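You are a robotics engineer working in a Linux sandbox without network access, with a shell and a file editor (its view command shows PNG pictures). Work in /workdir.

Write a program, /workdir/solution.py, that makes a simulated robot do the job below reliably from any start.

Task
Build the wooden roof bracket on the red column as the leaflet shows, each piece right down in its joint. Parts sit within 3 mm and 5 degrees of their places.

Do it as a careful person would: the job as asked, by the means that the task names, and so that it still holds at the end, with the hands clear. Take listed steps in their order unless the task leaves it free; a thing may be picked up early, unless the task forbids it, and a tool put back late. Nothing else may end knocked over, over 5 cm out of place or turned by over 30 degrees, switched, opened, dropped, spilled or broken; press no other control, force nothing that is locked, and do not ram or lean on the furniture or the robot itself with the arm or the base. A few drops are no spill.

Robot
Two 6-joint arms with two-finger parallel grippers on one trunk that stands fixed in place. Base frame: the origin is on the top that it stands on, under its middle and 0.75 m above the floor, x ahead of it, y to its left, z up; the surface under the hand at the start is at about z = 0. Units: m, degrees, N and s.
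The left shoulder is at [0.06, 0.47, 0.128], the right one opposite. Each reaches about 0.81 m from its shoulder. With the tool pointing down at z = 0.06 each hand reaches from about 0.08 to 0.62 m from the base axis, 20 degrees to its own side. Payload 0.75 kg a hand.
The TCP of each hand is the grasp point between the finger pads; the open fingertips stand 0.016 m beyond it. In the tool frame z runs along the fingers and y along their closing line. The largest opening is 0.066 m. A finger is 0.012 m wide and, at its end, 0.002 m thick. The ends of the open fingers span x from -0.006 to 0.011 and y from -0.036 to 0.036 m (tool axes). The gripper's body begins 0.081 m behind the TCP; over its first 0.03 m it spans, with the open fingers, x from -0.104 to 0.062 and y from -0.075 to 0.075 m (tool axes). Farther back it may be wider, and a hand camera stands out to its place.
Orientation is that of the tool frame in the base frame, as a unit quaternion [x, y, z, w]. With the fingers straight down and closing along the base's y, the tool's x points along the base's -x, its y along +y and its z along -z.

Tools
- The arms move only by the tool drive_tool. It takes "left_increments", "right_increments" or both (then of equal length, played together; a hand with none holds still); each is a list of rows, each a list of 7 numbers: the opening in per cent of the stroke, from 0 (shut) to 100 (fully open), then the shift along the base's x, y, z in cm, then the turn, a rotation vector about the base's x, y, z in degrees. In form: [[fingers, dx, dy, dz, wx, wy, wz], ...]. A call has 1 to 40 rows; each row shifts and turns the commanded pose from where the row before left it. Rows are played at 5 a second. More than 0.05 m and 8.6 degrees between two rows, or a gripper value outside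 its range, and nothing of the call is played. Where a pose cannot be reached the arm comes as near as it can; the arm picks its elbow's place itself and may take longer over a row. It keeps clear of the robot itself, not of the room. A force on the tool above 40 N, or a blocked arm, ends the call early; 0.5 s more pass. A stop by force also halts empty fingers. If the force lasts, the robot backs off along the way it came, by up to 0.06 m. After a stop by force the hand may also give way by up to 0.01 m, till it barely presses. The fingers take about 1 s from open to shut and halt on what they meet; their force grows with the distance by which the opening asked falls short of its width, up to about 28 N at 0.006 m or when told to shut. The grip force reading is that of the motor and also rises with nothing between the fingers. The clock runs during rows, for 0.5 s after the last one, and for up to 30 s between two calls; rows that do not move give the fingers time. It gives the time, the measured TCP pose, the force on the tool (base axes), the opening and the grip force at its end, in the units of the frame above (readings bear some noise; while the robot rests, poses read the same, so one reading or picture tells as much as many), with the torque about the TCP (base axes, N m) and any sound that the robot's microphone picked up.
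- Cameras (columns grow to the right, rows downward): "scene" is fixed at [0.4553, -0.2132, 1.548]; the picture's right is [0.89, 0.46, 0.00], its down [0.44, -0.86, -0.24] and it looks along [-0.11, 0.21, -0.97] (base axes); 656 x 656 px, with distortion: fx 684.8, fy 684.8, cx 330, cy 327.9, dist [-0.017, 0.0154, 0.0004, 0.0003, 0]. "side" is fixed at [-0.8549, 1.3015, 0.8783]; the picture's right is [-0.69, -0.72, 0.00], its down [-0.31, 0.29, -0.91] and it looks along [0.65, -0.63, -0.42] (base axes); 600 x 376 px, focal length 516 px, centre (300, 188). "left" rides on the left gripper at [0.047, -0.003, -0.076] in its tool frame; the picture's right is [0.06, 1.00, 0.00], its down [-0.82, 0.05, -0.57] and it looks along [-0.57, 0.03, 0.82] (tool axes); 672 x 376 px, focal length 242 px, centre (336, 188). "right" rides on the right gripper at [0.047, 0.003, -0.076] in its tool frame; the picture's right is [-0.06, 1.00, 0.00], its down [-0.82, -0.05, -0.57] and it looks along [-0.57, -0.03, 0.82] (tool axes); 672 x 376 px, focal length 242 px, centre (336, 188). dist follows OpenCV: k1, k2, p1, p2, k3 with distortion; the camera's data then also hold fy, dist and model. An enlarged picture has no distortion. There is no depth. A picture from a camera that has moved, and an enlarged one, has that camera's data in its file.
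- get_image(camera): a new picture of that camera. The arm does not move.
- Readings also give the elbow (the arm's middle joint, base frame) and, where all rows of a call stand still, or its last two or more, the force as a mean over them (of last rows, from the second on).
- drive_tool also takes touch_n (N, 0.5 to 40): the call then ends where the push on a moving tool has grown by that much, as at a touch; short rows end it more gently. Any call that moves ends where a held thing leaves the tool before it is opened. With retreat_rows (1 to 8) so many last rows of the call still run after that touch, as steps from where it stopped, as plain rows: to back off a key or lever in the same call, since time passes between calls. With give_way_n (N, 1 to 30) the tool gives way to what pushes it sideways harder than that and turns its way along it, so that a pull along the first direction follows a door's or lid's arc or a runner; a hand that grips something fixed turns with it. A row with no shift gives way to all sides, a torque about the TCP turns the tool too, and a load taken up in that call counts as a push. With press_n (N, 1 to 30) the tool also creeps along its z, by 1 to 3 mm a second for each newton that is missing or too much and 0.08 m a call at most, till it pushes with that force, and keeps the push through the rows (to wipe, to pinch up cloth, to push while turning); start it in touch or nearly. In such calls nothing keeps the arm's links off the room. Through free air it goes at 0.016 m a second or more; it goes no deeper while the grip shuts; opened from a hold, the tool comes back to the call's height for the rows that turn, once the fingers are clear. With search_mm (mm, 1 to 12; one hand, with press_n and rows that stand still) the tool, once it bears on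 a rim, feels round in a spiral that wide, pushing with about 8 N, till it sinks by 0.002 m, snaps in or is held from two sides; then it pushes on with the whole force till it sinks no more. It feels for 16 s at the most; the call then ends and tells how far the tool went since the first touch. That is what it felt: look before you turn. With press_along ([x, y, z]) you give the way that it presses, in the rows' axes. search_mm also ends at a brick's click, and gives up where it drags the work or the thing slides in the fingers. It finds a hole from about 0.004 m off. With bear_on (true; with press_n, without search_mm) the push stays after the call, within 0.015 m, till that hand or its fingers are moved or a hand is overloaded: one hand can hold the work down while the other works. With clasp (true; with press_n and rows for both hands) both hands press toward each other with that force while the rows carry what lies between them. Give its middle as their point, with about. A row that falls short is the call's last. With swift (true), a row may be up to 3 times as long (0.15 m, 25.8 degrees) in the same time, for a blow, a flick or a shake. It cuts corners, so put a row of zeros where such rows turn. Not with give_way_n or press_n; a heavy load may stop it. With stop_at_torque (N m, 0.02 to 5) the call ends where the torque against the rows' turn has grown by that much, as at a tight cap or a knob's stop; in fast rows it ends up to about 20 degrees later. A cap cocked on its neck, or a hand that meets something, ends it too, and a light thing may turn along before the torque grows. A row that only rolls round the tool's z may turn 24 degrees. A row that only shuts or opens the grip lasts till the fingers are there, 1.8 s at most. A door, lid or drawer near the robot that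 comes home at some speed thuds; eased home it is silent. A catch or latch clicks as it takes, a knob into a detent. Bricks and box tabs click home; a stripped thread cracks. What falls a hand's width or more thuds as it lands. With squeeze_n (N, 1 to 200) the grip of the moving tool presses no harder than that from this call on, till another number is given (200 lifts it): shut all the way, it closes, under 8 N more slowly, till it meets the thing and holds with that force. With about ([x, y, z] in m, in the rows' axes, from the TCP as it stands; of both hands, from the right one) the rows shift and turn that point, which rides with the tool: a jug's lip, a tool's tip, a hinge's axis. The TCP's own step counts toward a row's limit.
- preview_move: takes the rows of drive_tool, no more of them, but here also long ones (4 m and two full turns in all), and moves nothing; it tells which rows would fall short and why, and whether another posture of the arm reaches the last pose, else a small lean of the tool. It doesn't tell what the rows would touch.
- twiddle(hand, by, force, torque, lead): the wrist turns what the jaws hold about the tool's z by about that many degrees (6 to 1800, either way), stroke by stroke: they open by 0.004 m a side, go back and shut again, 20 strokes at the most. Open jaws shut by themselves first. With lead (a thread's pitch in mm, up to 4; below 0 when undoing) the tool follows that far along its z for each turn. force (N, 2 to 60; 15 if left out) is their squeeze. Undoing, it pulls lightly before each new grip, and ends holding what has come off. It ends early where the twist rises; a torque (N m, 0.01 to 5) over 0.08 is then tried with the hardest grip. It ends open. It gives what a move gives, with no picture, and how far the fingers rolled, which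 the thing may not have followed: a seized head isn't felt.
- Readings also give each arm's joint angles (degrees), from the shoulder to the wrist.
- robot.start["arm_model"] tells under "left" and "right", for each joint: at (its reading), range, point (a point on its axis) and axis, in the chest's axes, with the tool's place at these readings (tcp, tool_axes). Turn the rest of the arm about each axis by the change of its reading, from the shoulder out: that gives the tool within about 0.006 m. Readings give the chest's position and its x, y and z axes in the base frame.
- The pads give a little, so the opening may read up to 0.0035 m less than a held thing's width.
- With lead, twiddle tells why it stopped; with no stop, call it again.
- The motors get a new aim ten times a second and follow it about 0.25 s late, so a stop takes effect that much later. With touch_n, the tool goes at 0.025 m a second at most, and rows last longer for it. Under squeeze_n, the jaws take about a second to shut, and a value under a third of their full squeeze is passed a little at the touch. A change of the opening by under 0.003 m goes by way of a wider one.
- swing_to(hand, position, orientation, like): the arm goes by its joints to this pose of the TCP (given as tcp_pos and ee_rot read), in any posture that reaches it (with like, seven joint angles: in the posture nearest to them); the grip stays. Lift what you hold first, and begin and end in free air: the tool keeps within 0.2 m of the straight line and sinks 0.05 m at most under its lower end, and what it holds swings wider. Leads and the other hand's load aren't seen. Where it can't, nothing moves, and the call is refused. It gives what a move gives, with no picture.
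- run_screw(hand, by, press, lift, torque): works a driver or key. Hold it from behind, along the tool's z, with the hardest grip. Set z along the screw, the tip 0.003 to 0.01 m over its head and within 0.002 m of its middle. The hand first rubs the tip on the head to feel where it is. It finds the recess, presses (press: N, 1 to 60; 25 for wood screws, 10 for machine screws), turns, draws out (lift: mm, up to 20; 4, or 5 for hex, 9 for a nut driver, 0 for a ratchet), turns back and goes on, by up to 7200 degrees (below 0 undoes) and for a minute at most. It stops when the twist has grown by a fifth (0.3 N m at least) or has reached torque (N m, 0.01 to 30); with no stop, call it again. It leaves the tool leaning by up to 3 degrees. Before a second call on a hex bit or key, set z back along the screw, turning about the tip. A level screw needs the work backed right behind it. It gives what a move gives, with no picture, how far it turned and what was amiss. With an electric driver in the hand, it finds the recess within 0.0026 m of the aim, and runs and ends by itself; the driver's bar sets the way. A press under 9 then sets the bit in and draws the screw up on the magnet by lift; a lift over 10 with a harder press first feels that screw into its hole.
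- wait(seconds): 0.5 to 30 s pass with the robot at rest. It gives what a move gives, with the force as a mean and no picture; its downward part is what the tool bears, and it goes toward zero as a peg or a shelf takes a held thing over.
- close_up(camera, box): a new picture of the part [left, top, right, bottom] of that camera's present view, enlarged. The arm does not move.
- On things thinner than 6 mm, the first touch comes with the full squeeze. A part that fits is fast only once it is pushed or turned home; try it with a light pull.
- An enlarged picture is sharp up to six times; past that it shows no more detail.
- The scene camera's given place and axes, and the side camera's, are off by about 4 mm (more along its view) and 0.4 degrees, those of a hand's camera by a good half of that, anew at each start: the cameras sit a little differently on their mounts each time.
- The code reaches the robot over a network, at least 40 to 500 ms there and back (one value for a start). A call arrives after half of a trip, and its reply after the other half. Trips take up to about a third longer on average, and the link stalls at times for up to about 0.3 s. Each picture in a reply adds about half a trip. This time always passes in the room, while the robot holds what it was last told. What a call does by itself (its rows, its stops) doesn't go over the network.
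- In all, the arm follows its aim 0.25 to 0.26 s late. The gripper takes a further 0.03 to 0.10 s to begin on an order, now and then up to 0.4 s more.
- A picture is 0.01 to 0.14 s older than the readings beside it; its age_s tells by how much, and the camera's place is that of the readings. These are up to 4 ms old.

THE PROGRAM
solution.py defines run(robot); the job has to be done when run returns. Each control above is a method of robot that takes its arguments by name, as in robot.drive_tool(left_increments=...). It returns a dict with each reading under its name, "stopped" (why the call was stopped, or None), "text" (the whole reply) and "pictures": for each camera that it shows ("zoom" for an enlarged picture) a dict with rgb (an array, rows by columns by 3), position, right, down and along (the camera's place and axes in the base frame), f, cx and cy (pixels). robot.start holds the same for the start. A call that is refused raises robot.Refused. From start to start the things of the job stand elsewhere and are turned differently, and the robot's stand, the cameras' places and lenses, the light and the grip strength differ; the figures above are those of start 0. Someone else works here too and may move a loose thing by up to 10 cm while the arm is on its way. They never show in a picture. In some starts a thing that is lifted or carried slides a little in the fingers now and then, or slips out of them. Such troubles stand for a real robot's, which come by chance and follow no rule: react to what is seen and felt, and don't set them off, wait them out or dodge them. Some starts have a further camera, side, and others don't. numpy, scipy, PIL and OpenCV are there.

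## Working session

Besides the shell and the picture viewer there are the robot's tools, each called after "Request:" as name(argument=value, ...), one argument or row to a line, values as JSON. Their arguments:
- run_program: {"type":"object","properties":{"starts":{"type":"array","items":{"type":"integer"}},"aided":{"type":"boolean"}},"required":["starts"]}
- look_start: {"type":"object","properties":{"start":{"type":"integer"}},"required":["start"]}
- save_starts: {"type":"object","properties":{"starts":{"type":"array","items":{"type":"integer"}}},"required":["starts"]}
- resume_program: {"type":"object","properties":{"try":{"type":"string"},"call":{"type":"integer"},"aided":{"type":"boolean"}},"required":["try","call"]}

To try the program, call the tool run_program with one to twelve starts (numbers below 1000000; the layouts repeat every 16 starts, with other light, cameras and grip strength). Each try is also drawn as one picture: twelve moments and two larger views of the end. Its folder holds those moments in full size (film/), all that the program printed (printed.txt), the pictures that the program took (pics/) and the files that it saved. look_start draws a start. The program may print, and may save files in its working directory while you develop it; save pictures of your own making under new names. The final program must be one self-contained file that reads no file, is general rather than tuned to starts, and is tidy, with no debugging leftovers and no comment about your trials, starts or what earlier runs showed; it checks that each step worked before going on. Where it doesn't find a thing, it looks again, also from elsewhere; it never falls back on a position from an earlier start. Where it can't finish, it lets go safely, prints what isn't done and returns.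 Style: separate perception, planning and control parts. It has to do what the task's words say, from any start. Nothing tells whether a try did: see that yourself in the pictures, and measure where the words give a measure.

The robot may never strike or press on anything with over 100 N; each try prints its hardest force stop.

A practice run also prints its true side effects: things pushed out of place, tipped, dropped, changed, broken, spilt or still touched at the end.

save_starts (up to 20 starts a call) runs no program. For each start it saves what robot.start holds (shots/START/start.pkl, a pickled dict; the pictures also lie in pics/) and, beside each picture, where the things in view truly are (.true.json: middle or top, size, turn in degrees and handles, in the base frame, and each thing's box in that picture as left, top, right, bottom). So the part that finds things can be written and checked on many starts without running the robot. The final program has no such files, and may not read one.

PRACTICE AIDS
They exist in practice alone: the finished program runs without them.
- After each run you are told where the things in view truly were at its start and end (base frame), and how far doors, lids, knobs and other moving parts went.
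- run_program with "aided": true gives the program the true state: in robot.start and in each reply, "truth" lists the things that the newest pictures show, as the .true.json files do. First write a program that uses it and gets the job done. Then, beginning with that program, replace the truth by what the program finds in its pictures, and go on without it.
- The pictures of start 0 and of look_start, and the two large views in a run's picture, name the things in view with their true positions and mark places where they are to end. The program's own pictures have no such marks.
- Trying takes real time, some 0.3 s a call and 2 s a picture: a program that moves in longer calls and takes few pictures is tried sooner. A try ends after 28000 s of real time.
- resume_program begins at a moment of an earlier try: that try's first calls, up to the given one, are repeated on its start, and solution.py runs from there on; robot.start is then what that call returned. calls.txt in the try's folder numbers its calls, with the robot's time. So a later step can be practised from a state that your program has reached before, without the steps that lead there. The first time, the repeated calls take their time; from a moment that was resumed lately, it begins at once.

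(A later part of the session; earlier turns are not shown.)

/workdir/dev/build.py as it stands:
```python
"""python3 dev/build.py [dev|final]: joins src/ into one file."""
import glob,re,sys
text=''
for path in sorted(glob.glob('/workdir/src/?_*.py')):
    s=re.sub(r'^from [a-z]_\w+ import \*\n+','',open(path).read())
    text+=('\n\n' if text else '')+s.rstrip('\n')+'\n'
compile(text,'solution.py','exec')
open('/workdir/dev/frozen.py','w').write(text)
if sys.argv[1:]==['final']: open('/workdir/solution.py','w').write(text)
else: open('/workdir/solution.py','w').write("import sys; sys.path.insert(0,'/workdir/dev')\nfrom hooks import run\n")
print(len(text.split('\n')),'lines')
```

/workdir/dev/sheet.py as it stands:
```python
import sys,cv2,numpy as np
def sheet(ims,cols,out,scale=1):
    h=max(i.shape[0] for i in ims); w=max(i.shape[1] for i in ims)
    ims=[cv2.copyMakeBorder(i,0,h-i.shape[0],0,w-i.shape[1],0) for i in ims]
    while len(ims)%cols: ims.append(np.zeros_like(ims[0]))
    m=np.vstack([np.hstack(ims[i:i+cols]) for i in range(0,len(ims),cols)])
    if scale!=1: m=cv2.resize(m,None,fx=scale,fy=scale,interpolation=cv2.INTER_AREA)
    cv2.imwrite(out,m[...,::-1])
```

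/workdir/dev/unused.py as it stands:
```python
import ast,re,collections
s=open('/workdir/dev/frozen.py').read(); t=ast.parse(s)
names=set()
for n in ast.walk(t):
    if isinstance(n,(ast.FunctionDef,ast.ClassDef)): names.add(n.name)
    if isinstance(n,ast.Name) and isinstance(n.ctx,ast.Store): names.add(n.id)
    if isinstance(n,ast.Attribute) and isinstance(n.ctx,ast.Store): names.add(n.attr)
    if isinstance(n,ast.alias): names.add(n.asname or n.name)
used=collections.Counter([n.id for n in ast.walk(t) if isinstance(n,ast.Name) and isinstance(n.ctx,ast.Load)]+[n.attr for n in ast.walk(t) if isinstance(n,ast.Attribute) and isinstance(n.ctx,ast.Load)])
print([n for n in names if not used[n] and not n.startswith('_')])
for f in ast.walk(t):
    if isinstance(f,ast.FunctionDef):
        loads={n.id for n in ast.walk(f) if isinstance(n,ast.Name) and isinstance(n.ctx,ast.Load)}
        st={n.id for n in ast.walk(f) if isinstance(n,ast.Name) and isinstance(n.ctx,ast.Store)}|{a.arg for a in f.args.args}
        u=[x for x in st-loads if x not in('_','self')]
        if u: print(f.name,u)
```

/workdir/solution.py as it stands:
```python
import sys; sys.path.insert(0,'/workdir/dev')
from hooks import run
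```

```bash
cd /workdir/dev && python3 endcheck.py <<'EOF'
101:"342 -7 47 -87;342 -7 102 -177;342 -6 120 93;342 -6 120 -177;342 -5 154 93;342 -6 154 3;342 -7 185 -87;342 -6 185 -177;393 -4 138 3;291 -8 138 3;338 84 172 93;431 -2 172 3;345 -57 138 93;340 45 138 93;253 -10 172 3;346 -94 172 -87"
111:"343 135 47 -25;343 135 102 156;343 135 120 66;343 135 120 156;343 135 154 65;343 135 154 -24;343 136 185 -115;343 136 185 -24;424 99 172 -24;365 181 138 -115;297 156 138 -24;390 114 138 -24;306 54 172 65;380 216 172 -115;262 173 172 156;322 88 138 65"
99:"193 -5 47 2;193 -5 102 3;193 -5 120 -88;193 -5 120 2;193 -6 154 92;193 -5 154 2;194 -6 185 -88;194 -5 185 2;142 -7 138 2;282 -3 172 2;196 -95 172 92;190 83 172 92;104 -8 172 2;195 -56 138 -88;191 46 138 -88;244 -4 138 2"
102:"305 -22 47 19;305 -22 102 19;304 -21 120 109;304 -22 120 19;304 -21 154 -71;304 -21 154 -161;304 -21 185 109;305 -22 185 19;275 63 172 109;321 -69 138 -71;288 27 138 109;333 -105 172 -71;256 -38 138 19;353 -5 138 -161;220 -51 172 19;388 7 172 19"
98:"328 -41 47 -94;328 -41 102 -93;328 -41 120 -93;328 -41 120 177;327 -41 154 -93;327 -41 154 -3;328 -40 185 -93;328 -40 185 -3;277 -38 138 -3;416 -46 172 177;333 48 172 87;322 -130 172 87;238 -35 172 -3;331 10 138 -93;379 -44 138 -3;325 -91 138 87"
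107:"326 200 47 -89;326 200 102 1;326 199 120 91;326 200 120 1;326 199 154 -89;326 199 154 -178;326 200 185 91;325 200 185 2;275 198 138 2;376 201 138 -178;324 288 172 91;328 110 172 -89;415 202 172 -178;237 197 172 -178;327 148 138 -89;325 250 138 91"
EOF
cd .. && for s in 101 111 99 102 98 107; do echo "== $s"; tail -16 runs/044_start$s/log.txt | grep " v[0-9]" | cut -c1-170 | tail -5; done; grep -c FAILED runs/044*/log.txt; grep -B3 -A2 "out of reach" runs/044_start102/log.txt | cut -c1-260 | head -14
```

```text
101 rounded: worst 2.2 mm 0 deg | refined: worst 1.6 mm 0.5 deg, top yaw 0.1 shift 1.0
111 rounded: worst 1.6 mm 1 deg | refined: worst 1.5 mm 0.8 deg, top yaw 0.3 shift 0.6
99 rounded: worst 1.4 mm 1 deg | refined: worst 1.3 mm 1.5 deg, top yaw 0.3 shift 0.7
102 rounded: worst 1.5 mm 0 deg | refined: worst 1.3 mm 0.0 deg, top yaw 0.0 shift 1.1
98 rounded: worst 1.4 mm 1 deg | refined: worst 1.5 mm 0.5 deg, top yaw -0.0 shift 0.9
107 rounded: worst 1.4 mm 1 deg | refined: worst 1.5 mm 0.5 deg, top yaw -0.1 shift 1.2
== 101
c616 v143 held 0.84 built 0.94 ERR [0.7 -0. 14. -0.2 -0.2 0.1] L[0.2 0.1 -0. ]
c619 v144 held 0.81 built 0.92 ERR [-0.3 0.7 5.5 -1.2 -0.4 0.1] L[0.2 0.1 -0. ]
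c622 v145 F l d[-6 -11 0] t[1 0 3] held 0.97 r d[-7 -6 -8] t[2 2 0] built 0.91 ERR [-0.2 -0.9 4.6 -2.2 -0.2 -0.1] L[0. -0.4 0.2]
c629 v146 held 0.97 built 0.92 ERR [0.1 -0.7 5.8 -2.2 -0.7 -0.1] L[0. -0.3 0.4]
c634 v147 built 0.94 SEAT [0.1 -0.4 0. -0.2 0. -0.1] 0.99 each 19/19 90/106 52/56 54/58 96/112 53/64 60/63 31/35 170/183 186/193 143/157 80/85 90/95 51/55 433/458 436/438
== 111
c642 v150 F l d[3 4 -4] t[-5 -1 1] held 0.88 r d[0 -1 0] t[-1 1 2] built 0.91 ERR [-0.4 -0.4 7.4 -0.4 -0.7 -0.5] L[-0.2 -0.4 0.1]
c648 v151 held 0.91 built 0.91 ERR [0.7 0.2 4.2 -0.3 -0.8 0.1] L[-0.3 -0.4 0.1]
c651 v152 held 0.77 built 0.89 ERR [-0.5 0.1 2.4 0.2 -0.6 0.1] L[-0.2 -0.4 0.4]
c658 v153 held 0.98 built 0.90 ERR [0.7 0. 3.7 0.4 -0.6 0.1] L[-0.2 -0.5 0.2]
c664 v154 built 0.88 SEAT [0.6 0.3 0.1 1.1 0. 0.1] 0.77 each 40/44 81/85 48/51 50/67 101/105 59/63 60/66 58/67 145/149 125/159 146/160 78/84 60/76 59/65 397/417 309/397 L
== 99
c620 v164 held 0.98 built 0.96 ERR [0. -0.4 14.2 -0.4 -0. 0. ] L[0. -0.3 0.4]
c623 v165 held 0.97 built 0.95 ERR [-0.3 0.3 7.5 -1.3 0. 0. ] L[0. -0.4 0.4]
c626 v166 F l d[-14 -9 2] t[2 2 -1] held 0.97 r d[-14 -5 1] t[2 -1 1] built 0.94 ERR [0. -0. 6.9 -1.4 0. -0. ] L[-0.1 -0.4 1. ]
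c634 v167 held 0.99 built 0.93 ERR [0.5 -0.8 3.5 -1.7 0.1 -0.4] L[-0.1 -0.3 1.1]
c639 v168 built 0.95 SEAT [0.8 -0.2 -0. -0.5 -0. -0.1] 0.96 each 17/17 88/101 50/57 66/66 107/114 63/70 59/59 21/21 161/167 191/198 154/161 82/85 75/77 47/48 489/515 391/
== 102
c648 v163 held 0.88 built 0.93 ERR [0.1 0. 14.3 -0.2 -0. 0. ] L[0.3 -0.3 -0.2]
c651 v164 held 0.83 built 0.94 ERR [0.5 -0.5 5.8 0.9 -0.6 0.1] L[0.3 -0.3 -0.1]
c654 v165 F r d[-4 -6 -2] t[2 0 -4] held 0.95 l d[-4 1 -3] t[3 0 -2] built 0.92 ERR [0.7 0.2 5.7 1.2 -0.8 0.2] L[0.3 0.2 -0.3]
c661 v166 held 0.95 built 0.93 ERR [0.6 0.6 3.9 1.9 0. 0.2] L[0.2 0.1 -0.3]
c666 v167 built 0.94 SEAT [0.7 0.7 -0.1 0.8 -0. 0.2] 0.96 each 46/46 96/105 49/56 48/53 59/62 103/112 65/68 32/41 176/189 122/128 76/80 150/160 76/80 49/53 395/419 367/37
== 98
c576 v154 held 0.84 built 0.87 ERR [-0.2 0. 14.4 0.3 -0.3 0.2] L[-0.1 -0.1 -0.3]
c579 v155 held 0.89 built 0.89 ERR [-0.6 -0.5 7. 1.9 -0.7 -0.1] L[0. -0.2 -0.1]
c582 v156 F r d[0 7 0] t[1 1 -2] held 0.96 l d[4 7 5] t[0 -2 -1] built 0.88 ERR [-0.7 -0. 6.6 2. -0.6 0. ] L[0.4 -0. -0.2]
c592 v157 held 0.95 built 0.90 ERR [-0.3 0.5 4.4 1.8 -0.6 0. ] L[0.2 0. -0.1]
c598 v158 built 0.92 SEAT [-0. 0.3 0.1 0.4 -0.1 0. ] 0.93 each 42/42 95/108 61/66 75/79 55/61 93/108 65/74 40/42 188/208 157/183 56/62 136/145 67/82 41/42 315/328 392/419
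== 107
c604 v167 held 0.84 built 0.88 ERR [0.5 -0.6 14.5 0.2 -0.2 0.2] L[-0. 0.1 -0.1]
c607 v168 held 0.87 built 0.87 ERR [-0.2 0.4 6.9 -0.5 -1.1 0.3] L[0.1 0.1 -0.3]
c610 v169 F l d[-4 0 0] t[1 2 -2] held 0.96 r d[0 3 -8] t[1 3 2] built 0.89 ERR [-0.3 -0.4 6.5 -1.1 -1.2 0.3] L[-0.1 -0.2 -0.3]
c616 v170 held 0.97 built 0.89 ERR [-0.1 -1.1 4.2 -1.1 -0.3 0.2] L[-0.1 -0.2 -0.3]
c621 v171 built 0.92 SEAT [0.3 -0.4 0. -0.6 -0.1 0.3] 0.97 each 30/40 91/109 53/56 70/73 96/108 58/62 59/66 39/54 172/185 151/172 149/159 79/84 90/97 34/37 336/363 430/44
runs/044_start101/log.txt:0
runs/044_start102/log.txt:1
runs/044_start107/log.txt:1
runs/044_start111/log.txt:0
runs/044_start98/log.txt:1
runs/044_start99/log.txt:1
c494 travel right off [-1.1 -1. 1.8]
c495 v126 F r d[1 5 -1] t[-2 1 -4] loose 0.93
c497 v127 loose 0.94
c498 TEXT right hand out of reach, approached as far as the arm can: row 4 (row 4: the arm would meet the robot's body; short by 0.004 m and 0.0 degrees) | right joints allow a turn about the tool's z of: [0.0, -20.0]
c498 SETBACK the right arm was stopped: out of reach
c499 PICK right small block [212.1 -486.7 10.5] cost 6.0 tool z [-0. -23.3 -52.3] pad [0. 0. 11.5] manner 0 t 612
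c500 travel right off [-0.3 -0.3 -1.2]
```

```bash
cd /workdir && python3 dev/build.py final && awk 'length>120' solution.py | head; python3 dev/unused.py; wc -l solution.py; cp solution.py dev/final_045.py; head -50 solution.py
```

```text
2585 lines
[]
2584 solution.py
"""Builds the wooden roof bracket on the red column.

Parts of this file:
  geometry    rigid motions, and solid models of the pieces and of the hand
  perception  finds the pieces in pictures and fits their models to the edges seen there
  planning    chooses arm, grasp, viewpoint and path, clear of everything known
  control     moves the arms, makes up for their friction, and works through the leaflet

Lengths are in metres and angles in radians, unless a name or a comment says otherwise.
"""
import itertools
from collections import Counter
from contextlib import suppress
from dataclasses import dataclass
from functools import cached_property

import cv2
import numpy as np
from scipy.linalg import block_diag
from scipy.spatial import ConvexHull
from scipy.spatial.transform import Rotation

# =============================================================================================
# Geometry
# =============================================================================================

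MM = 0.001
DEG = np.pi / 180
UP = np.array([0.0, 0.0, 1.0])
norm = np.linalg.norm


def rot_x(angle):
    c, s = np.cos(angle), np.sin(angle)
    return np.array([[1, 0, 0], [0, c, -s], [0, s, c]])


def rot_y(angle):
    c, s = np.cos(angle), np.sin(angle)
    return np.array([[c, 0, s], [0, 1, 0], [-s, 0, c]])


def rot_z(angle):
    c, s = np.cos(angle), np.sin(angle)
    return np.array([[c, -s, 0], [s, c, 0], [0, 0, 1]])


def to_matrix(turn):
    return cv2.Rodrigues(np.asarray(turn, float))[0]
```

Request:
run_program(
  starts=[3008,3009,3010,3011,3012,3013,3014,3015,3016,3017],
)

```text
start 3008: the program ran to its end; ended at 737 s after 606 calls; force stops 0; side effects: none; picture: runs/045_start3008/film.png
truly, at the start (base frame, m): model column middle [0.341, 0.118, 0.047], turned -89.0 degrees; large block middle [0.597, -0.267, 0.017], turned -62.0 degrees; short green arm middle [0.337, 0.46, 0.018], turned 171.0 degrees; short blue arm middle [0.463, 0.146, 0.014], turned 93.0 degrees; small block middle [0.446, -0.214, 0.014], turned -179.0 degrees; small block middle [0.175, -0.175, 0.01], turned -100.0 degrees; small block middle [0.24, -0.269, 0.014], turned 109.0 degrees; small block middle [0.275, -0.002, 0.01], turned -119.0 degrees; long green arm middle [0.338, 0.36, 0.018], turned -1.0 degrees; long blue arm middle [0.411, 0.62, 0.014], turned 179.0 degrees; small block middle [0.065, -0.271, 0.01], turned -74.0 degrees; small block middle [0.362, -0.116, 0.014], turned 115.0 degrees; small block middle [0.166, 0.131, 0.01], turned 30.0 degrees; small block middle [0.324, -0.384, 0.01], turned -44.0 degrees; green beam middle [0.336, 0.268, 0.015], turned -1.0 degrees; blue beam middle [0.339, 0.406, 0.015], turned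 -1.0 degrees
truly, at the end (base frame, m): model column middle [0.341, 0.118, 0.047], turned -89.0 degrees; large block middle [0.341, 0.118, 0.102], turned 1.0 degrees; short green arm middle [0.341, 0.118, 0.12], turned 91.0 degrees; short blue arm middle [0.341, 0.118, 0.12], turned -179.0 degrees; small block middle [0.43, 0.12, 0.172], turned 1.0 degrees; small block middle [0.29, 0.117, 0.138], turned 1.0 degrees; small block middle [0.252, 0.116, 0.172], turned 2.0 degrees; small block middle [0.342, 0.067, 0.138], turned -89.0 degrees; long green arm middle [0.341, 0.118, 0.154], turned -89.0 degrees; long blue arm middle [0.341, 0.118, 0.154], turned -179.0 degrees; small block middle [0.34, 0.207, 0.172], turned -89.0 degrees; small block middle [0.392, 0.119, 0.138], turned -179.0 degrees; small block middle [0.34, 0.168, 0.138], turned 91.0 degrees; small block middle [0.343, 0.029, 0.172], turned 91.0 degrees; green beam middle [0.342, 0.118, 0.185], turned -89.0 degrees; blue beam middle [0.342, 0.118, 0.185], turned 2.0 degrees
The bracket is built.

start 3009: the program ran to its end; ended at 908 s after 677 calls; force stops 0; side effects: none; picture: runs/045_start3009/film.png
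truly, at the start (base frame, m): model column middle [0.293, 0.042, 0.047], turned -156.0 degrees; large block middle [0.338, -0.24, 0.021], turned 130.0 degrees; short green arm middle [0.278, 0.408, 0.018], turned 1.0 degrees; short blue arm middle [0.281, 0.27, 0.018], turned 1.0 degrees; small block middle [0.352, -0.316, 0.014], turned 149.0 degrees; small block middle [0.248, -0.42, 0.01], turned 19.0 degrees; small block middle [0.335, 0.156, 0.01], turned 176.0 degrees; small block middle [0.488, -0.275, 0.01], turned 173.0 degrees; long green arm middle [0.28, 0.316, 0.018], turned 1.0 degrees; long blue arm middle [0.356, 0.571, 0.014], turned 171.0 degrees; small block middle [0.168, 0.017, 0.01], turned -50.0 degrees; small block middle [0.476, -0.389, 0.01], turned 179.0 degrees; small block middle [0.045, -0.305, 0.01], turned -102.0 degrees; small block middle [0.094, -0.189, 0.01], turned 172.0 degrees; green beam middle [0.282, 0.224, 0.015], turned 1.0 degrees; blue beam middle [0.287, 0.361, 0.015], turned 1.0 degrees
truly, at the end (base frame, m): model column middle [0.293, 0.042, 0.047], turned -156.0 degrees; large block middle [0.293, 0.042, 0.102], turned 114.0 degrees; short green arm middle [0.293, 0.042, 0.12], turned -66.0 degrees; short blue arm middle [0.293, 0.042, 0.12], turned 24.0 degrees; small block middle [0.34, 0.062, 0.138], turned -156.0 degrees; small block middle [0.211, 0.005, 0.172], turned 24.0 degrees; small block middle [0.272, 0.088, 0.138], turned -66.0 degrees; small block middle [0.374, 0.077, 0.172], turned 24.0 degrees; long green arm middle [0.293, 0.041, 0.154], turned -66.0 degrees; long blue arm middle [0.293, 0.041, 0.154], turned 24.0 degrees; small block middle [0.313, -0.005, 0.138], turned -66.0 degrees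; small block middle [0.257, 0.123, 0.172], turned -66.0 degrees; small block middle [0.247, 0.021, 0.138], turned -156.0 degrees; small block middle [0.329, -0.04, 0.172], turned 114.0 degrees; green beam middle [0.293, 0.042, 0.185], turned 114.0 degrees; blue beam middle [0.293, 0.042, 0.185], turned 24.0 degrees
Setback: the small block is not where it was.
Setback: the small block has shifted in the fingers.
The bracket is built.

start 3010: the program ran to its end; ended at 921 s after 641 calls; force stops 0; side effects: none; picture: runs/045_start3010/film.png
truly, at the start (base frame, m): model column middle [0.328, -0.041, 0.047], turned -94.0 degrees; large block middle [0.28, -0.224, 0.021], turned -122.0 degrees; short green arm middle [0.355, 0.364, 0.018], turned 0.0 degrees; short blue arm middle [0.359, 0.521, 0.014], turned -171.0 degrees; small block middle [0.167, -0.266, 0.01], turned 51.0 degrees; small block middle [0.444, -0.443, 0.01], turned -155.0 degrees; small block middle [0.541, -0.299, 0.01], turned 70.0 degrees; small block middle [0.06, -0.083, 0.01], turned 154.0 degrees; long green arm middle [0.345, 0.218, 0.018], turned 2.0 degrees; long blue arm middle [0.355, 0.41, 0.018], turned 0.0 degrees; small block middle [0.49, -0.361, 0.01], turned -112.0 degrees; small block middle [0.439, -0.217, 0.014], turned 130.0 degrees; small block middle [0.386, -0.277, 0.014], turned 48.0 degrees; small block middle [0.431, -0.124, 0.01], turned -172.0 degrees; green beam middle [0.187, 0.135, 0.011], turned -20.0 degrees; blue beam middle [0.355, 0.318, 0.015], turned 0.0 degrees
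truly, at the end (base frame, m): model column middle [0.328, -0.041, 0.047], turned -94.0 degrees; large block middle [0.328, -0.041, 0.102], turned -94.0 degrees; short green arm middle [0.328, -0.041, 0.12], turned -94.0 degrees; short blue arm middle [0.328, -0.041, 0.12], turned 177.0 degrees; small block middle [0.277, -0.038, 0.138], turned -3.0 degrees; small block middle [0.417, -0.047, 0.172], turned -3.0 degrees; small block middle [0.334, 0.048, 0.172], turned 86.0 degrees; small block middle [0.322, -0.13, 0.172], turned -94.0 degrees; long green arm middle [0.328, -0.041, 0.154], turned -94.0 degrees; long blue arm middle [0.328, -0.041, 0.154], turned -4.0 degrees; small block middle [0.239, -0.036, 0.172], turned -3.0 degrees; small block middle [0.331, 0.01, 0.138], turned 86.0 degrees; small block middle [0.379, -0.044, 0.138], turned -3.0 degrees; small block middle [0.324, -0.092, 0.138], turned 86.0 degrees; green beam middle [0.328, -0.042, 0.185], turned -94.0 degrees; blue beam middle [0.328, -0.042, 0.185], turned -3.0 degrees
Setback: the long green arm is not where it was.
The bracket is built.

start 3011: the program ran to its end; ended at 625 s after 532 calls; force stops 0; side effects: none; picture: runs/045_start3011/film.png
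truly, at the start (base frame, m): model column middle [0.193, -0.005, 0.047], turned 2.0 degrees; large block middle [0.084, -0.277, 0.017], turned 52.0 degrees; short green arm middle [0.296, 0.309, 0.018], turned -3.0 degrees; short blue arm middle [0.219, 0.181, 0.018], turned -13.0 degrees; small block middle [0.34, -0.035, 0.01], turned -6.0 degrees; small block middle [0.542, -0.303, 0.01], turned 20.0 degrees; small block middle [0.414, -0.049, 0.01], turned -7.0 degrees; small block middle [0.353, -0.429, 0.014], turned 24.0 degrees; long green arm middle [0.291, 0.217, 0.018], turned -3.0 degrees; long blue arm middle [0.298, 0.355, 0.018], turned -3.0 degrees; small block middle [0.175, -0.551, 0.01], turned -150.0 degrees; small block middle [0.097, -0.132, 0.01], turned -57.0 degrees; small block middle [0.197, -0.148, 0.01], turned -95.0 degrees; small block middle [0.328, -0.087, 0.01], turned 88.0 degrees; green beam middle [0.286, 0.125, 0.015], turned -3.0 degrees; blue beam middle [0.293, 0.263, 0.015], turned -3.0 degrees
truly, at the end (base frame, m): model column middle [0.193, -0.005, 0.047], turned 2.0 degrees; large block middle [0.193, -0.005, 0.102], turned 91.0 degrees; short green arm middle [0.193, -0.005, 0.12], turned -89.0 degrees; short blue arm middle [0.193, -0.005, 0.12], turned -179.0 degrees; small block middle [0.142, -0.007, 0.138], turned 1.0 degrees; small block middle [0.282, -0.003, 0.172], turned 1.0 degrees; small block middle [0.195, -0.094, 0.172], turned 92.0 degrees; small block middle [0.191, 0.083, 0.172], turned 92.0 degrees; long green arm middle [0.193, -0.006, 0.154], turned -89.0 degrees; long blue arm middle [0.193, -0.006, 0.154], turned 1.0 degrees; small block middle [0.104, -0.008, 0.172], turned 1.0 degrees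; small block middle [0.194, -0.056, 0.138], turned -89.0 degrees; small block middle [0.192, 0.046, 0.138], turned -89.0 degrees; small block middle [0.244, -0.004, 0.138], turned 1.0 degrees; green beam middle [0.193, -0.005, 0.185], turned -89.0 degrees; blue beam middle [0.193, -0.005, 0.185], turned 1.0 degrees
The bracket is built.

start 3012: the program ran to its end; ended at 1248 s after 829 calls; force stops 0; side effects: none; picture: runs/045_start3012/film.png
truly, at the start (base frame, m): model column middle [0.323, -0.05, 0.047], turned -73.0 degrees; large block middle [0.326, -0.313, 0.021], turned 176.0 degrees; short green arm middle [0.328, 0.517, 0.014], turned 34.0 degrees; short blue arm middle [0.337, 0.195, 0.018], turned 169.0 degrees; small block middle [0.329, -0.192, 0.014], turned -33.0 degrees; small block middle [0.076, -0.207, 0.01], turned -67.0 degrees; small block middle [0.341, -0.38, 0.014], turned 5.0 degrees; small block middle [0.347, -0.478, 0.01], turned -45.0 degrees; long green arm middle [0.376, 0.251, 0.018], turned 179.0 degrees; long blue arm middle [0.388, 0.382, 0.018], turned 173.0 degrees; small block middle [0.165, -0.299, 0.01], turned 69.0 degrees; small block middle [0.559, -0.244, 0.01], turned -162.0 degrees; small block middle [0.053, -0.068, 0.01], turned 36.0 degrees; small block middle [0.437, -0.297, 0.014], turned -180.0 degrees; green beam middle [0.352, 0.101, 0.011], turned 173.0 degrees; blue beam middle [0.355, 0.318, 0.015], turned 0.0 degrees
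truly, at the end (base frame, m): model column middle [0.323, -0.05, 0.047], turned -73.0 degrees; large block middle [0.323, -0.05, 0.102], turned -162.0 degrees; short green arm middle [0.322, -0.049, 0.12], turned -72.0 degrees; short blue arm middle [0.322, -0.05, 0.12], turned 18.0 degrees; small block middle [0.295, 0.035, 0.172], turned -72.0 degrees; small block middle [0.338, -0.098, 0.138], turned -72.0 degrees; small block middle [0.349, -0.134, 0.172], turned 108.0 degrees; small block middle [0.307, -0.001, 0.138], turned 108.0 degrees; long green arm middle [0.322, -0.049, 0.154], turned 108.0 degrees; long blue arm middle [0.322, -0.049, 0.154], turned 18.0 degrees; small block middle [0.274, -0.065, 0.138], turned 18.0 degrees; small block middle [0.237, -0.077, 0.172], turned -162.0 degrees; small block middle [0.407, -0.022, 0.172], turned 18.0 degrees; small block middle [0.371, -0.034, 0.138], turned -162.0 degrees; green beam middle [0.322, -0.05, 0.185], turned -72.0 degrees; blue beam middle [0.322, -0.05, 0.185], turned -162.0 degrees
The bracket is built.

start 3013: the program ran to its end; ended at 798 s after 641 calls; force stops 0; side effects: none; picture: runs/045_start3013/film.png
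truly, at the start (base frame, m): model column middle [0.342, -0.006, 0.047], turned -87.0 degrees; large block middle [0.142, -0.091, 0.017], turned -147.0 degrees; short green arm middle [0.423, 0.265, 0.018], turned 161.0 degrees; short blue arm middle [0.289, 0.116, 0.014], turned -167.0 degrees; small block middle [0.336, -0.307, 0.014], turned 61.0 degrees; small block middle [0.126, -0.176, 0.01], turned 45.0 degrees; small block middle [0.547, -0.352, 0.01], turned 56.0 degrees; small block middle [0.516, -0.269, 0.01], turned 9.0 degrees; long green arm middle [0.375, 0.521, 0.014], turned -178.0 degrees; long blue arm middle [0.355, 0.41, 0.018], turned 0.0 degrees; small block middle [0.357, -0.12, 0.01], turned 109.0 degrees; small block middle [0.318, -0.225, 0.014], turned 135.0 degrees; small block middle [0.205, -0.418, 0.01], turned -175.0 degrees; small block middle [0.456, -0.024, 0.01], turned -146.0 degrees; green beam middle [0.165, 0.211, 0.011], turned -79.0 degrees; blue beam middle [0.361, 0.358, 0.015], turned 173.0 degrees
truly, at the end (base frame, m): model column middle [0.342, -0.006, 0.047], turned -87.0 degrees; large block middle [0.342, -0.007, 0.102], turned -177.0 degrees; short green arm middle [0.343, -0.007, 0.12], turned 93.0 degrees; short blue arm middle [0.343, -0.007, 0.12], turned -177.0 degrees; small block middle [0.394, -0.004, 0.138], turned 3.0 degrees; small block middle [0.292, -0.009, 0.138], turned 3.0 degrees; small block middle [0.338, 0.083, 0.172], turned 93.0 degrees; small block middle [0.431, -0.002, 0.172], turned 3.0 degrees; long green arm middle [0.342, -0.006, 0.154], turned 93.0 degrees; long blue arm middle [0.342, -0.006, 0.154], turned 3.0 degrees; small block middle [0.345, -0.058, 0.138], turned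 93.0 degrees; small block middle [0.34, 0.044, 0.138], turned 93.0 degrees; small block middle [0.253, -0.011, 0.172], turned 3.0 degrees; small block middle [0.347, -0.095, 0.172], turned 93.0 degrees; green beam middle [0.343, -0.007, 0.185], turned -87.0 degrees; blue beam middle [0.343, -0.006, 0.185], turned -177.0 degrees
Setback: the right arm was stopped: stopped in row 6 (right hand): the held thing left the tool; the commanded pose is now the measured one.
Setback: the right arm was stopped: out of reach.
The bracket is built.

start 3014: the program ran to its end; ended at 883 s after 623 calls; force stops 0; side effects: none; picture: runs/045_start3014/film.png
truly, at the start (base frame, m): model column middle [0.305, -0.022, 0.047], turned 19.0 degrees; large block middle [0.282, -0.348, 0.021], turned 3.0 degrees; short green arm middle [0.288, 0.105, 0.014], turned 172.0 degrees; short blue arm middle [0.355, 0.226, 0.018], turned 0.0 degrees; small block middle [0.375, -0.335, 0.014], turned -50.0 degrees; small block middle [0.186, -0.068, 0.01], turned 176.0 degrees; small block middle [0.24, -0.233, 0.014], turned 100.0 degrees; small block middle [0.181, -0.281, 0.01], turned -175.0 degrees; long green arm middle [0.428, 0.017, 0.014], turned -100.0 degrees; long blue arm middle [0.357, 0.503, 0.014], turned -30.0 degrees; small block middle [0.328, -0.477, 0.01], turned -7.0 degrees; small block middle [0.091, -0.126, 0.01], turned -43.0 degrees; small block middle [0.209, -0.495, 0.01], turned 128.0 degrees; small block middle [0.6, -0.315, 0.01], turned 7.0 degrees; green beam middle [0.355, 0.18, 0.015], turned 0.0 degrees; blue beam middle [0.345, 0.357, 0.015], turned -176.0 degrees
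truly, at the end (base frame, m): model column middle [0.305, -0.022, 0.047], turned 19.0 degrees; large block middle [0.305, -0.022, 0.102], turned 19.0 degrees; short green arm middle [0.305, -0.021, 0.12], turned 109.0 degrees; short blue arm middle [0.306, -0.021, 0.12], turned 19.0 degrees; small block middle [0.335, -0.106, 0.172], turned 109.0 degrees; small block middle [0.322, -0.069, 0.138], turned -71.0 degrees; small block middle [0.277, 0.063, 0.172], turned -71.0 degrees; small block middle [0.257, -0.038, 0.138], turned -161.0 degrees; long green arm middle [0.306, -0.022, 0.154], turned -71.0 degrees; long blue arm middle [0.305, -0.022, 0.154], turned 19.0 degrees; small block middle [0.354, -0.005, 0.138], turned 19.0 degrees; small block middle [0.289, 0.027, 0.138], turned -71.0 degrees; small block middle [0.221, -0.051, 0.172], turned 19.0 degrees; small block middle [0.39, 0.007, 0.172], turned 19.0 degrees; green beam middle [0.306, -0.021, 0.185], turned -71.0 degrees; blue beam middle [0.306, -0.021, 0.185], turned 19.0 degrees
The bracket is built.

start 3015: the program ran to its end; ended at 739 s after 621 calls; force stops 0; side effects: none; picture: runs/045_start3015/film.png
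truly, at the start (base frame, m): model column middle [0.242, 0.166, 0.047], turned -63.0 degrees; large block middle [0.23, -0.082, 0.021], turned 173.0 degrees; short green arm middle [0.305, 0.514, 0.018], turned 0.0 degrees; short blue arm middle [0.305, 0.376, 0.018], turned 0.0 degrees; small block middle [0.11, -0.054, 0.01], turned -116.0 degrees; small block middle [0.121, -0.13, 0.01], turned 154.0 degrees; small block middle [0.338, -0.067, 0.014], turned -15.0 degrees; small block middle [0.136, 0.025, 0.01], turned -134.0 degrees; long green arm middle [0.289, 0.415, 0.018], turned -1.0 degrees; long blue arm middle [0.179, 0.682, 0.014], turned -167.0 degrees; small block middle [0.221, 0.032, 0.01], turned -24.0 degrees; small block middle [0.328, -0.335, 0.01], turned -112.0 degrees; small block middle [0.288, -0.242, 0.014], turned 134.0 degrees; small block middle [0.196, -0.189, 0.014], turned 102.0 degrees; green beam middle [0.305, 0.33, 0.015], turned 0.0 degrees; blue beam middle [0.305, 0.468, 0.015], turned 0.0 degrees
truly, at the end (base frame, m): model column middle [0.242, 0.166, 0.047], turned -63.0 degrees; large block middle [0.242, 0.166, 0.102], turned -153.0 degrees; short green arm middle [0.242, 0.166, 0.12], turned -63.0 degrees; short blue arm middle [0.242, 0.167, 0.12], turned 27.0 degrees; small block middle [0.288, 0.19, 0.138], turned 27.0 degrees; small block middle [0.203, 0.245, 0.172], turned -63.0 degrees; small block middle [0.197, 0.143, 0.138], turned -153.0 degrees; small block middle [0.219, 0.212, 0.138], turned -64.0 degrees; long green arm middle [0.243, 0.166, 0.154], turned -63.0 degrees; long blue arm middle [0.243, 0.166, 0.154], turned 27.0 degrees; small block middle [0.265, 0.121, 0.138], turned -64.0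 degrees; small block middle [0.321, 0.208, 0.172], turned 27.0 degrees; small block middle [0.163, 0.125, 0.172], turned 27.0 degrees; small block middle [0.282, 0.086, 0.172], turned 117.0 degrees; green beam middle [0.242, 0.167, 0.185], turned -63.0 degrees; blue beam middle [0.242, 0.167, 0.185], turned 27.0 degrees
The bracket is built.

start 3016: the program ran to its end; ended at 773 s after 589 calls; force stops 0; side effects: none; picture: runs/045_start3016/film.png
truly, at the start (base frame, m): model column middle [0.327, 0.171, 0.047], turned -51.0 degrees; large block middle [0.319, -0.129, 0.021], turned -89.0 degrees; short green arm middle [0.353, 0.548, 0.018], turned 147.0 degrees; short blue arm middle [0.305, 0.376, 0.018], turned 0.0 degrees; small block middle [0.298, -0.339, 0.01], turned 4.0 degrees; small block middle [0.338, 0.038, 0.01], turned -88.0 degrees; small block middle [0.219, -0.052, 0.014], turned -137.0 degrees; small block middle [0.386, -0.311, 0.01], turned 117.0 degrees; long green arm middle [0.305, 0.422, 0.018], turned 0.0 degrees; long blue arm middle [0.305, 0.677, 0.014], turned -166.0 degrees; small block middle [0.047, -0.083, 0.01], turned 156.0 degrees; small block middle [0.248, -0.244, 0.014], turned 88.0 degrees; small block middle [0.09, -0.277, 0.01], turned -31.0 degrees; small block middle [0.017, 0.089, 0.01], turned -12.0 degrees; green beam middle [0.305, 0.33, 0.015], turned 0.0 degrees; blue beam middle [0.305, 0.468, 0.015], turned 0.0 degrees
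truly, at the end (base frame, m): model column middle [0.327, 0.171, 0.047], turned -51.0 degrees; large block middle [0.327, 0.171, 0.102], turned 38.0 degrees; short green arm middle [0.327, 0.171, 0.12], turned -52.0 degrees; short blue arm middle [0.327, 0.172, 0.12], turned -142.0 degrees; small block middle [0.383, 0.102, 0.172], turned -52.0 degrees; small block middle [0.359, 0.131, 0.138], turned -52.0 degrees; small block middle [0.296, 0.212, 0.138], turned -52.0 degrees; small block middle [0.258, 0.117, 0.172], turned 39.0 degrees; long green arm middle [0.328, 0.172, 0.154], turned -52.0 degrees; long blue arm middle [0.328, 0.172, 0.154], turned -141.0 degrees; small block middle [0.367, 0.203, 0.138], turned -142.0 degrees; small block middle [0.397, 0.227, 0.172], turned -141.0 degrees; small block middle [0.288, 0.14, 0.138], turned 38.0 degrees; small block middle [0.273, 0.242, 0.172], turned -52.0 degrees; green beam middle [0.328, 0.172, 0.185], turned 128.0 degrees; blue beam middle [0.328, 0.172, 0.185], turned 38.0 degrees
The bracket is built.

start 3017: the program ran to its end; ended at 888 s after 656 calls; force stops 0; side effects: none; picture: runs/045_start3017/film.png
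truly, at the start (base frame, m): model column middle [0.309, 0.064, 0.047], turned -97.0 degrees; large block middle [0.417, -0.14, 0.021], turned 29.0 degrees; short green arm middle [0.372, 0.441, 0.018], turned 176.0 degrees; short blue arm middle [0.377, 0.349, 0.018], turned 180.0 degrees; small block middle [0.425, -0.045, 0.01], turned -44.0 degrees; small block middle [0.488, -0.296, 0.01], turned 107.0 degrees; small block middle [0.423, -0.276, 0.014], turned 158.0 degrees; small block middle [0.183, 0.001, 0.01], turned -40.0 degrees; long green arm middle [0.372, 0.179, 0.014], turned 173.0 degrees; long blue arm middle [0.326, 0.493, 0.018], turned 0.0 degrees; small block middle [0.421, 0.067, 0.01], turned -139.0 degrees; small block middle [0.08, -0.112, 0.01], turned -131.0 degrees; small block middle [0.181, 0.145, 0.01], turned 150.0 degrees; small block middle [0.168, 0.078, 0.01], turned 87.0 degrees; green beam middle [0.325, 0.263, 0.015], turned 0.0 degrees; blue beam middle [0.246, 0.61, 0.011], turned 159.0 degrees
truly, at the end (base frame, m): model column middle [0.309, 0.064, 0.047], turned -97.0 degrees; large block middle [0.309, 0.064, 0.102], turned 83.0 degrees; short green arm middle [0.309, 0.064, 0.12], turned 83.0 degrees; short blue arm middle [0.309, 0.064, 0.12], turned 173.0 degrees; small block middle [0.22, 0.075, 0.172], turned -7.0 degrees; small block middle [0.396, 0.054, 0.172], turned -7.0 degrees; small block middle [0.319, 0.152, 0.172], turned -97.0 degrees; small block middle [0.36, 0.058, 0.138], turned -7.0 degrees; long green arm middle [0.308, 0.064, 0.154], turned -97.0 degrees; long blue arm middle [0.308, 0.064, 0.154], turned -7.0 degrees; small block middle [0.302, 0.014, 0.138], turned -97.0 degrees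; small block middle [0.298, -0.024, 0.172], turned -97.0 degrees; small block middle [0.314, 0.115, 0.138], turned 83.0 degrees; small block middle [0.258, 0.07, 0.138], turned -7.0 degrees; green beam middle [0.308, 0.064, 0.185], turned -97.0 degrees; blue beam middle [0.308, 0.065, 0.185], turned 173.0 degrees
The bracket is built.
```

```bash
cd /workdir/dev && cat endcheck.py; ls ../runs/045_start3013; cmp ../solution.py final_045.py && echo same
```

```text
"""Offsets of the reported end poses (stdin: 'start: x y z yaw;...' in mm), against the rounded and the refined column pose."""
import sys,pickle,numpy as np
C=pickle.load(open('/workdir/dev/colpose.pkl','rb'))
def w(a,p): return (a+p/2)%p-p/2
def check(P,c):
    g=c[2]+90*round((P[2,3]-c[2])/90)
    d=lambda a,r: r*np.array([np.cos(np.radians(a)),np.sin(np.radians(a)),0])
    o=np.r_[c[:2],0]; Z=np.array([0,0,1.])
    off=[p[:3]-o-z*Z for p,z in zip(P[1:8],(102,120,120,154,154,185,185))]
    ang=[w(P[1,3]-g,90)]+[w(p[3]-g-90*(i%2),180) for i,p in enumerate(P[2:8])]
    seats=[(o+d(g+a,r)+z*Z,g+a,r) for r,z in((51,138),(89,172)) for a in(0,90,180,270)]; used=set(); yaws=[]
    for p in P[8:]:
        k=int(np.argmin([np.linalg.norm(p[:3]-q[0]) for q in seats])); used.add(k)
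        off.append(p[:3]-seats[k][0]); ang.append(w(p[3]-seats[k][1],180))
        if k>3: yaws.append((np.degrees(off[-1]@d(seats[k][1]+90,1)/89),*off[-1][:2]))
    assert len(used)==8
    y=np.mean(yaws,0)
    return np.linalg.norm(off,axis=1).max(),np.abs(ang).max(),y[0],np.hypot(*y[1:])
for line in sys.stdin:
    if ':' not in line or ';' not in line: continue
    s,t=line.split(':'); P=np.array([r.split() for r in t.strip(' ",}\n').split(';')],float); c=P[0,[0,1,3]]
    fine=np.clip(np.mean(C[int(s)%16],0)[:3],c-.5,c+.5)
    print(s,'rounded: worst %.1f mm %.0f deg'%check(P,c)[:2],'| refined: worst %.1f mm %.1f deg, top yaw %.1f shift %.1f'%check(P,fine))
calls.txt
film
film.png
pics
printed.txt
solution.py
same
```

View /workdir/runs/045_start3013/film.png

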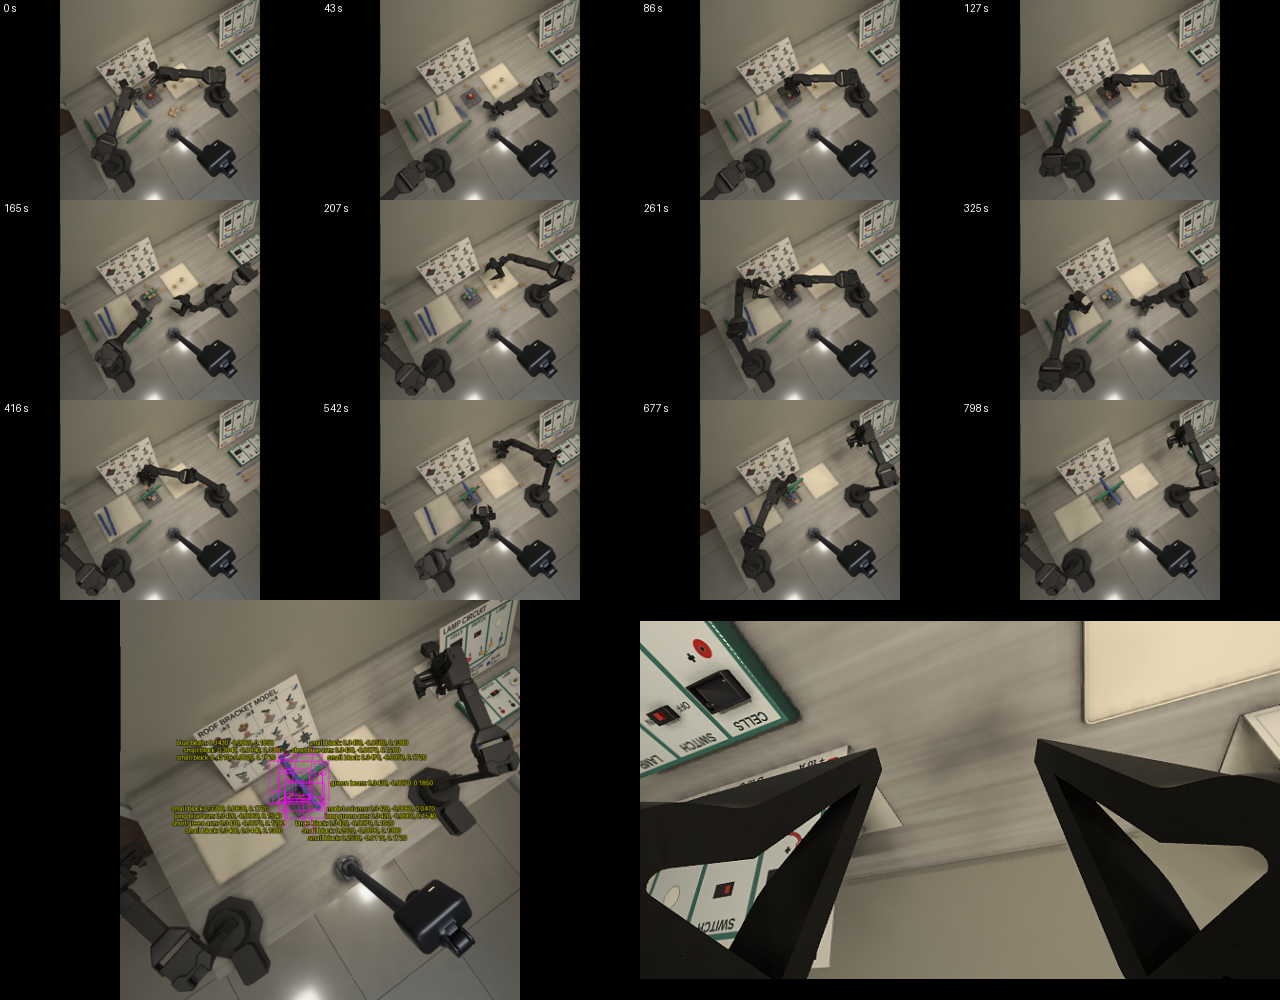

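```bash
cd /workdir/dev && python3 endcheck.py <<'EOF'
3008:"341 118 47 -89;341 118 102 1;341 118 120 91;341 118 120 -179;341 118 154 -89;341 118 154 -179;342 118 185 -89;342 118 185 2;430 120 172 1;290 117 138 1;252 116 172 2;342 67 138 -89;340 207 172 -89;392 119 138 -179;340 168 138 91;343 29 172 91"
3009:"293 42 47 -156;293 42 102 114;293 42 120 -66;293 42 120 24;293 41 154 -66;293 41 154 24;293 42 185 114;293 42 185 24;340 62 138 -156;211 5 172 24;272 88 138 -66;374 77 172 24;313 -5 138 -66;257 123 172 -66;247 21 138 -156;329 -40 172 114"
3010:"328 -41 47 -94;328 -41 102 -94;328 -41 120 -94;328 -41 120 177;328 -41 154 -94;328 -41 154 -4;328 -42 185 -94;328 -42 185 -3;277 -38 138 -3;417 -47 172 -3;334 48 172 86;322 -130 172 -94;239 -36 172 -3;331 10 138 86;379 -44 138 -3;324 -92 138 86"
3011:"193 -5 47 2;193 -5 102 91;193 -5 120 -89;193 -5 120 -179;193 -6 154 -89;193 -6 154 1;193 -5 185 -89;193 -5 185 1;142 -7 138 1;282 -3 172 1;195 -94 172 92;191 83 172 92;104 -8 172 1;194 -56 138 -89;192 46 138 -89;244 -4 138 1"
3012:"323 -50 47 -73;323 -50 102 -162;322 -49 120 -72;322 -50 120 18;322 -49 154 108;322 -49 154 18;322 -50 185 -72;322 -50 185 -162;295 35 172 -72;338 -98 138 -72;349 -134 172 108;307 -1 138 108;274 -65 138 18;237 -77 172 -162;407 -22 172 18;371 -34 138 -162"
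3013:"342 -6 47 -87;342 -7 102 -177;343 -7 120 93;343 -7 120 -177;342 -6 154 93;342 -6 154 3;343 -7 185 -87;343 -6 185 -177;394 -4 138 3;292 -9 138 3;338 83 172 93;431 -2 172 3;345 -58 138 93;340 44 138 93;253 -11 172 3;347 -95 172 93"
3014:"305 -22 47 19;305 -22 102 19;305 -21 120 109;306 -21 120 19;306 -22 154 -71;305 -22 154 19;306 -21 185 -71;306 -21 185 19;335 -106 172 109;322 -69 138 -71;277 63 172 -71;257 -38 138 -161;354 -5 138 19;289 27 138 -71;221 -51 172 19;390 7 172 19"
3015:"242 166 47 -63;242 166 102 -153;242 166 120 -63;242 167 120 27;243 166 154 -63;243 166 154 27;242 167 185 -63;242 167 185 27;288 190 138 27;203 245 172 -63;197 143 138 -153;219 212 138 -64;265 121 138 -64;321 208 172 27;163 125 172 27;282 86 172 117"
3016:"327 171 47 -51;327 171 102 38;327 171 120 -52;327 172 120 -142;328 172 154 -52;328 172 154 -141;328 172 185 128;328 172 185 38;383 102 172 -52;359 131 138 -52;296 212 138 -52;258 117 172 39;367 203 138 -142;397 227 172 -141;288 140 138 38;273 242 172 -52"
3017:"309 64 47 -97;309 64 102 83;309 64 120 83;309 64 120 173;308 64 154 -97;308 64 154 -7;308 64 185 -97;308 65 185 173;220 75 172 -7;396 54 172 -7;319 152 172 -97;360 58 138 -7;302 14 138 -97;298 -24 172 -97;314 115 138 83;258 70 138 -7"
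EOF
cd ..; for s in 3009 3010 3013; do echo == $s; cat runs/045_start$s/printed.txt; done; grep -n -i "left the tool\|out of reach\|thud\|sound" runs/045_start30*/calls.txt | cut -c1-260 | head -30; head -5 runs/045_start3013/calls.txt | cut -c1-200; cat dev/contact.py; ls runs/045_start3013/film; ls runs/045_start3013/pics | tail -5
```

```text
3008 rounded: worst 1.0 mm 1 deg | refined: worst 1.5 mm 1.5 deg, top yaw 0.6 shift 0.5
3009 rounded: worst 1.2 mm 0 deg | refined: worst 1.6 mm 0.1 deg, top yaw -0.1 shift 1.3
3010 rounded: worst 1.2 mm 1 deg | refined: worst 0.9 mm 0.5 deg, top yaw -0.2 shift 0.0
3011 rounded: worst 1.5 mm 1 deg | refined: worst 1.0 mm 0.5 deg, top yaw -0.0 shift 0.5
3012 rounded: worst 2.3 mm 1 deg | refined: worst 1.5 mm 0.6 deg, top yaw 0.4 shift 1.1
3013 rounded: worst 1.4 mm 0 deg | refined: worst 1.0 mm 0.5 deg, top yaw 0.4 shift 0.2
3014 rounded: worst 1.4 mm 0 deg | refined: worst 1.0 mm 0.0 deg, top yaw -0.1 shift 0.7
3015 rounded: worst 1.6 mm 1 deg | refined: worst 1.6 mm 1.1 deg, top yaw -0.1 shift 0.4
3016 rounded: worst 2.7 mm 1 deg | refined: worst 1.7 mm 0.5 deg, top yaw -0.2 shift 1.0
3017 rounded: worst 1.6 mm 0 deg | refined: worst 1.5 mm 0.1 deg, top yaw 0.1 shift 0.8
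== 3009
Setback: the small block is not where it was.
Setback: the small block has shifted in the fingers.
The bracket is built.
== 3010
Setback: the long green arm is not where it was.
The bracket is built.
== 3013
Setback: the right arm was stopped: stopped in row 6 (right hand): the held thing left the tool; the commanded pose is now the measured one.
Setback: the right arm was stopped: out of reach.
The bracket is built.
1 0.2 s close_up
2 0.4 s close_up
3 9.1 s drive_tool
4 17.9 s drive_tool
5 19.5 s drive_tool
import sys,glob,cv2,numpy as np
sys.path.insert(0,'/workdir/dev')
from sheet import sheet
run,a,b=sys.argv[1],int(sys.argv[2]),int(sys.argv[3]); step=int(sys.argv[4]) if len(sys.argv)>4 else 1
fs=sorted(glob.glob(f'/workdir/runs/{run}/pics/*_zoom.png'),key=lambda f:int(f.split('/')[-1].split('_')[0]))
fs=[f for f in fs if a<=int(f.split('/')[-1].split('_')[0])<=b][::step]
cols=6 if len(fs)>16 else 4 if len(fs)>6 else 2
w=1620//cols if cols>2 else 672; ims=[]
for f in fs:
    im=cv2.resize(cv2.imread(f)[...,::-1],(w,int(w*.56)),interpolation=cv2.INTER_AREA).copy()
    cv2.putText(im,f.split('/')[-1].split('_')[0],(3,14),0,.5,(255,255,0),1); ims.append(im)
sheet(ims,cols,sys.argv[5] if len(sys.argv)>5 else '/tmp/a.png')
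print(len(fs))
00_0s.png
01_43s.png
02_86s.png
03_127s.png
04_165s.png
05_207s.png
06_261s.png
07_325s.png
08_416s.png
09_542s.png
10_677s.png
11_798s.png
677_zoom.png
682_zoom.json
682_zoom.png
683_zoom.json
683_zoom.png
```

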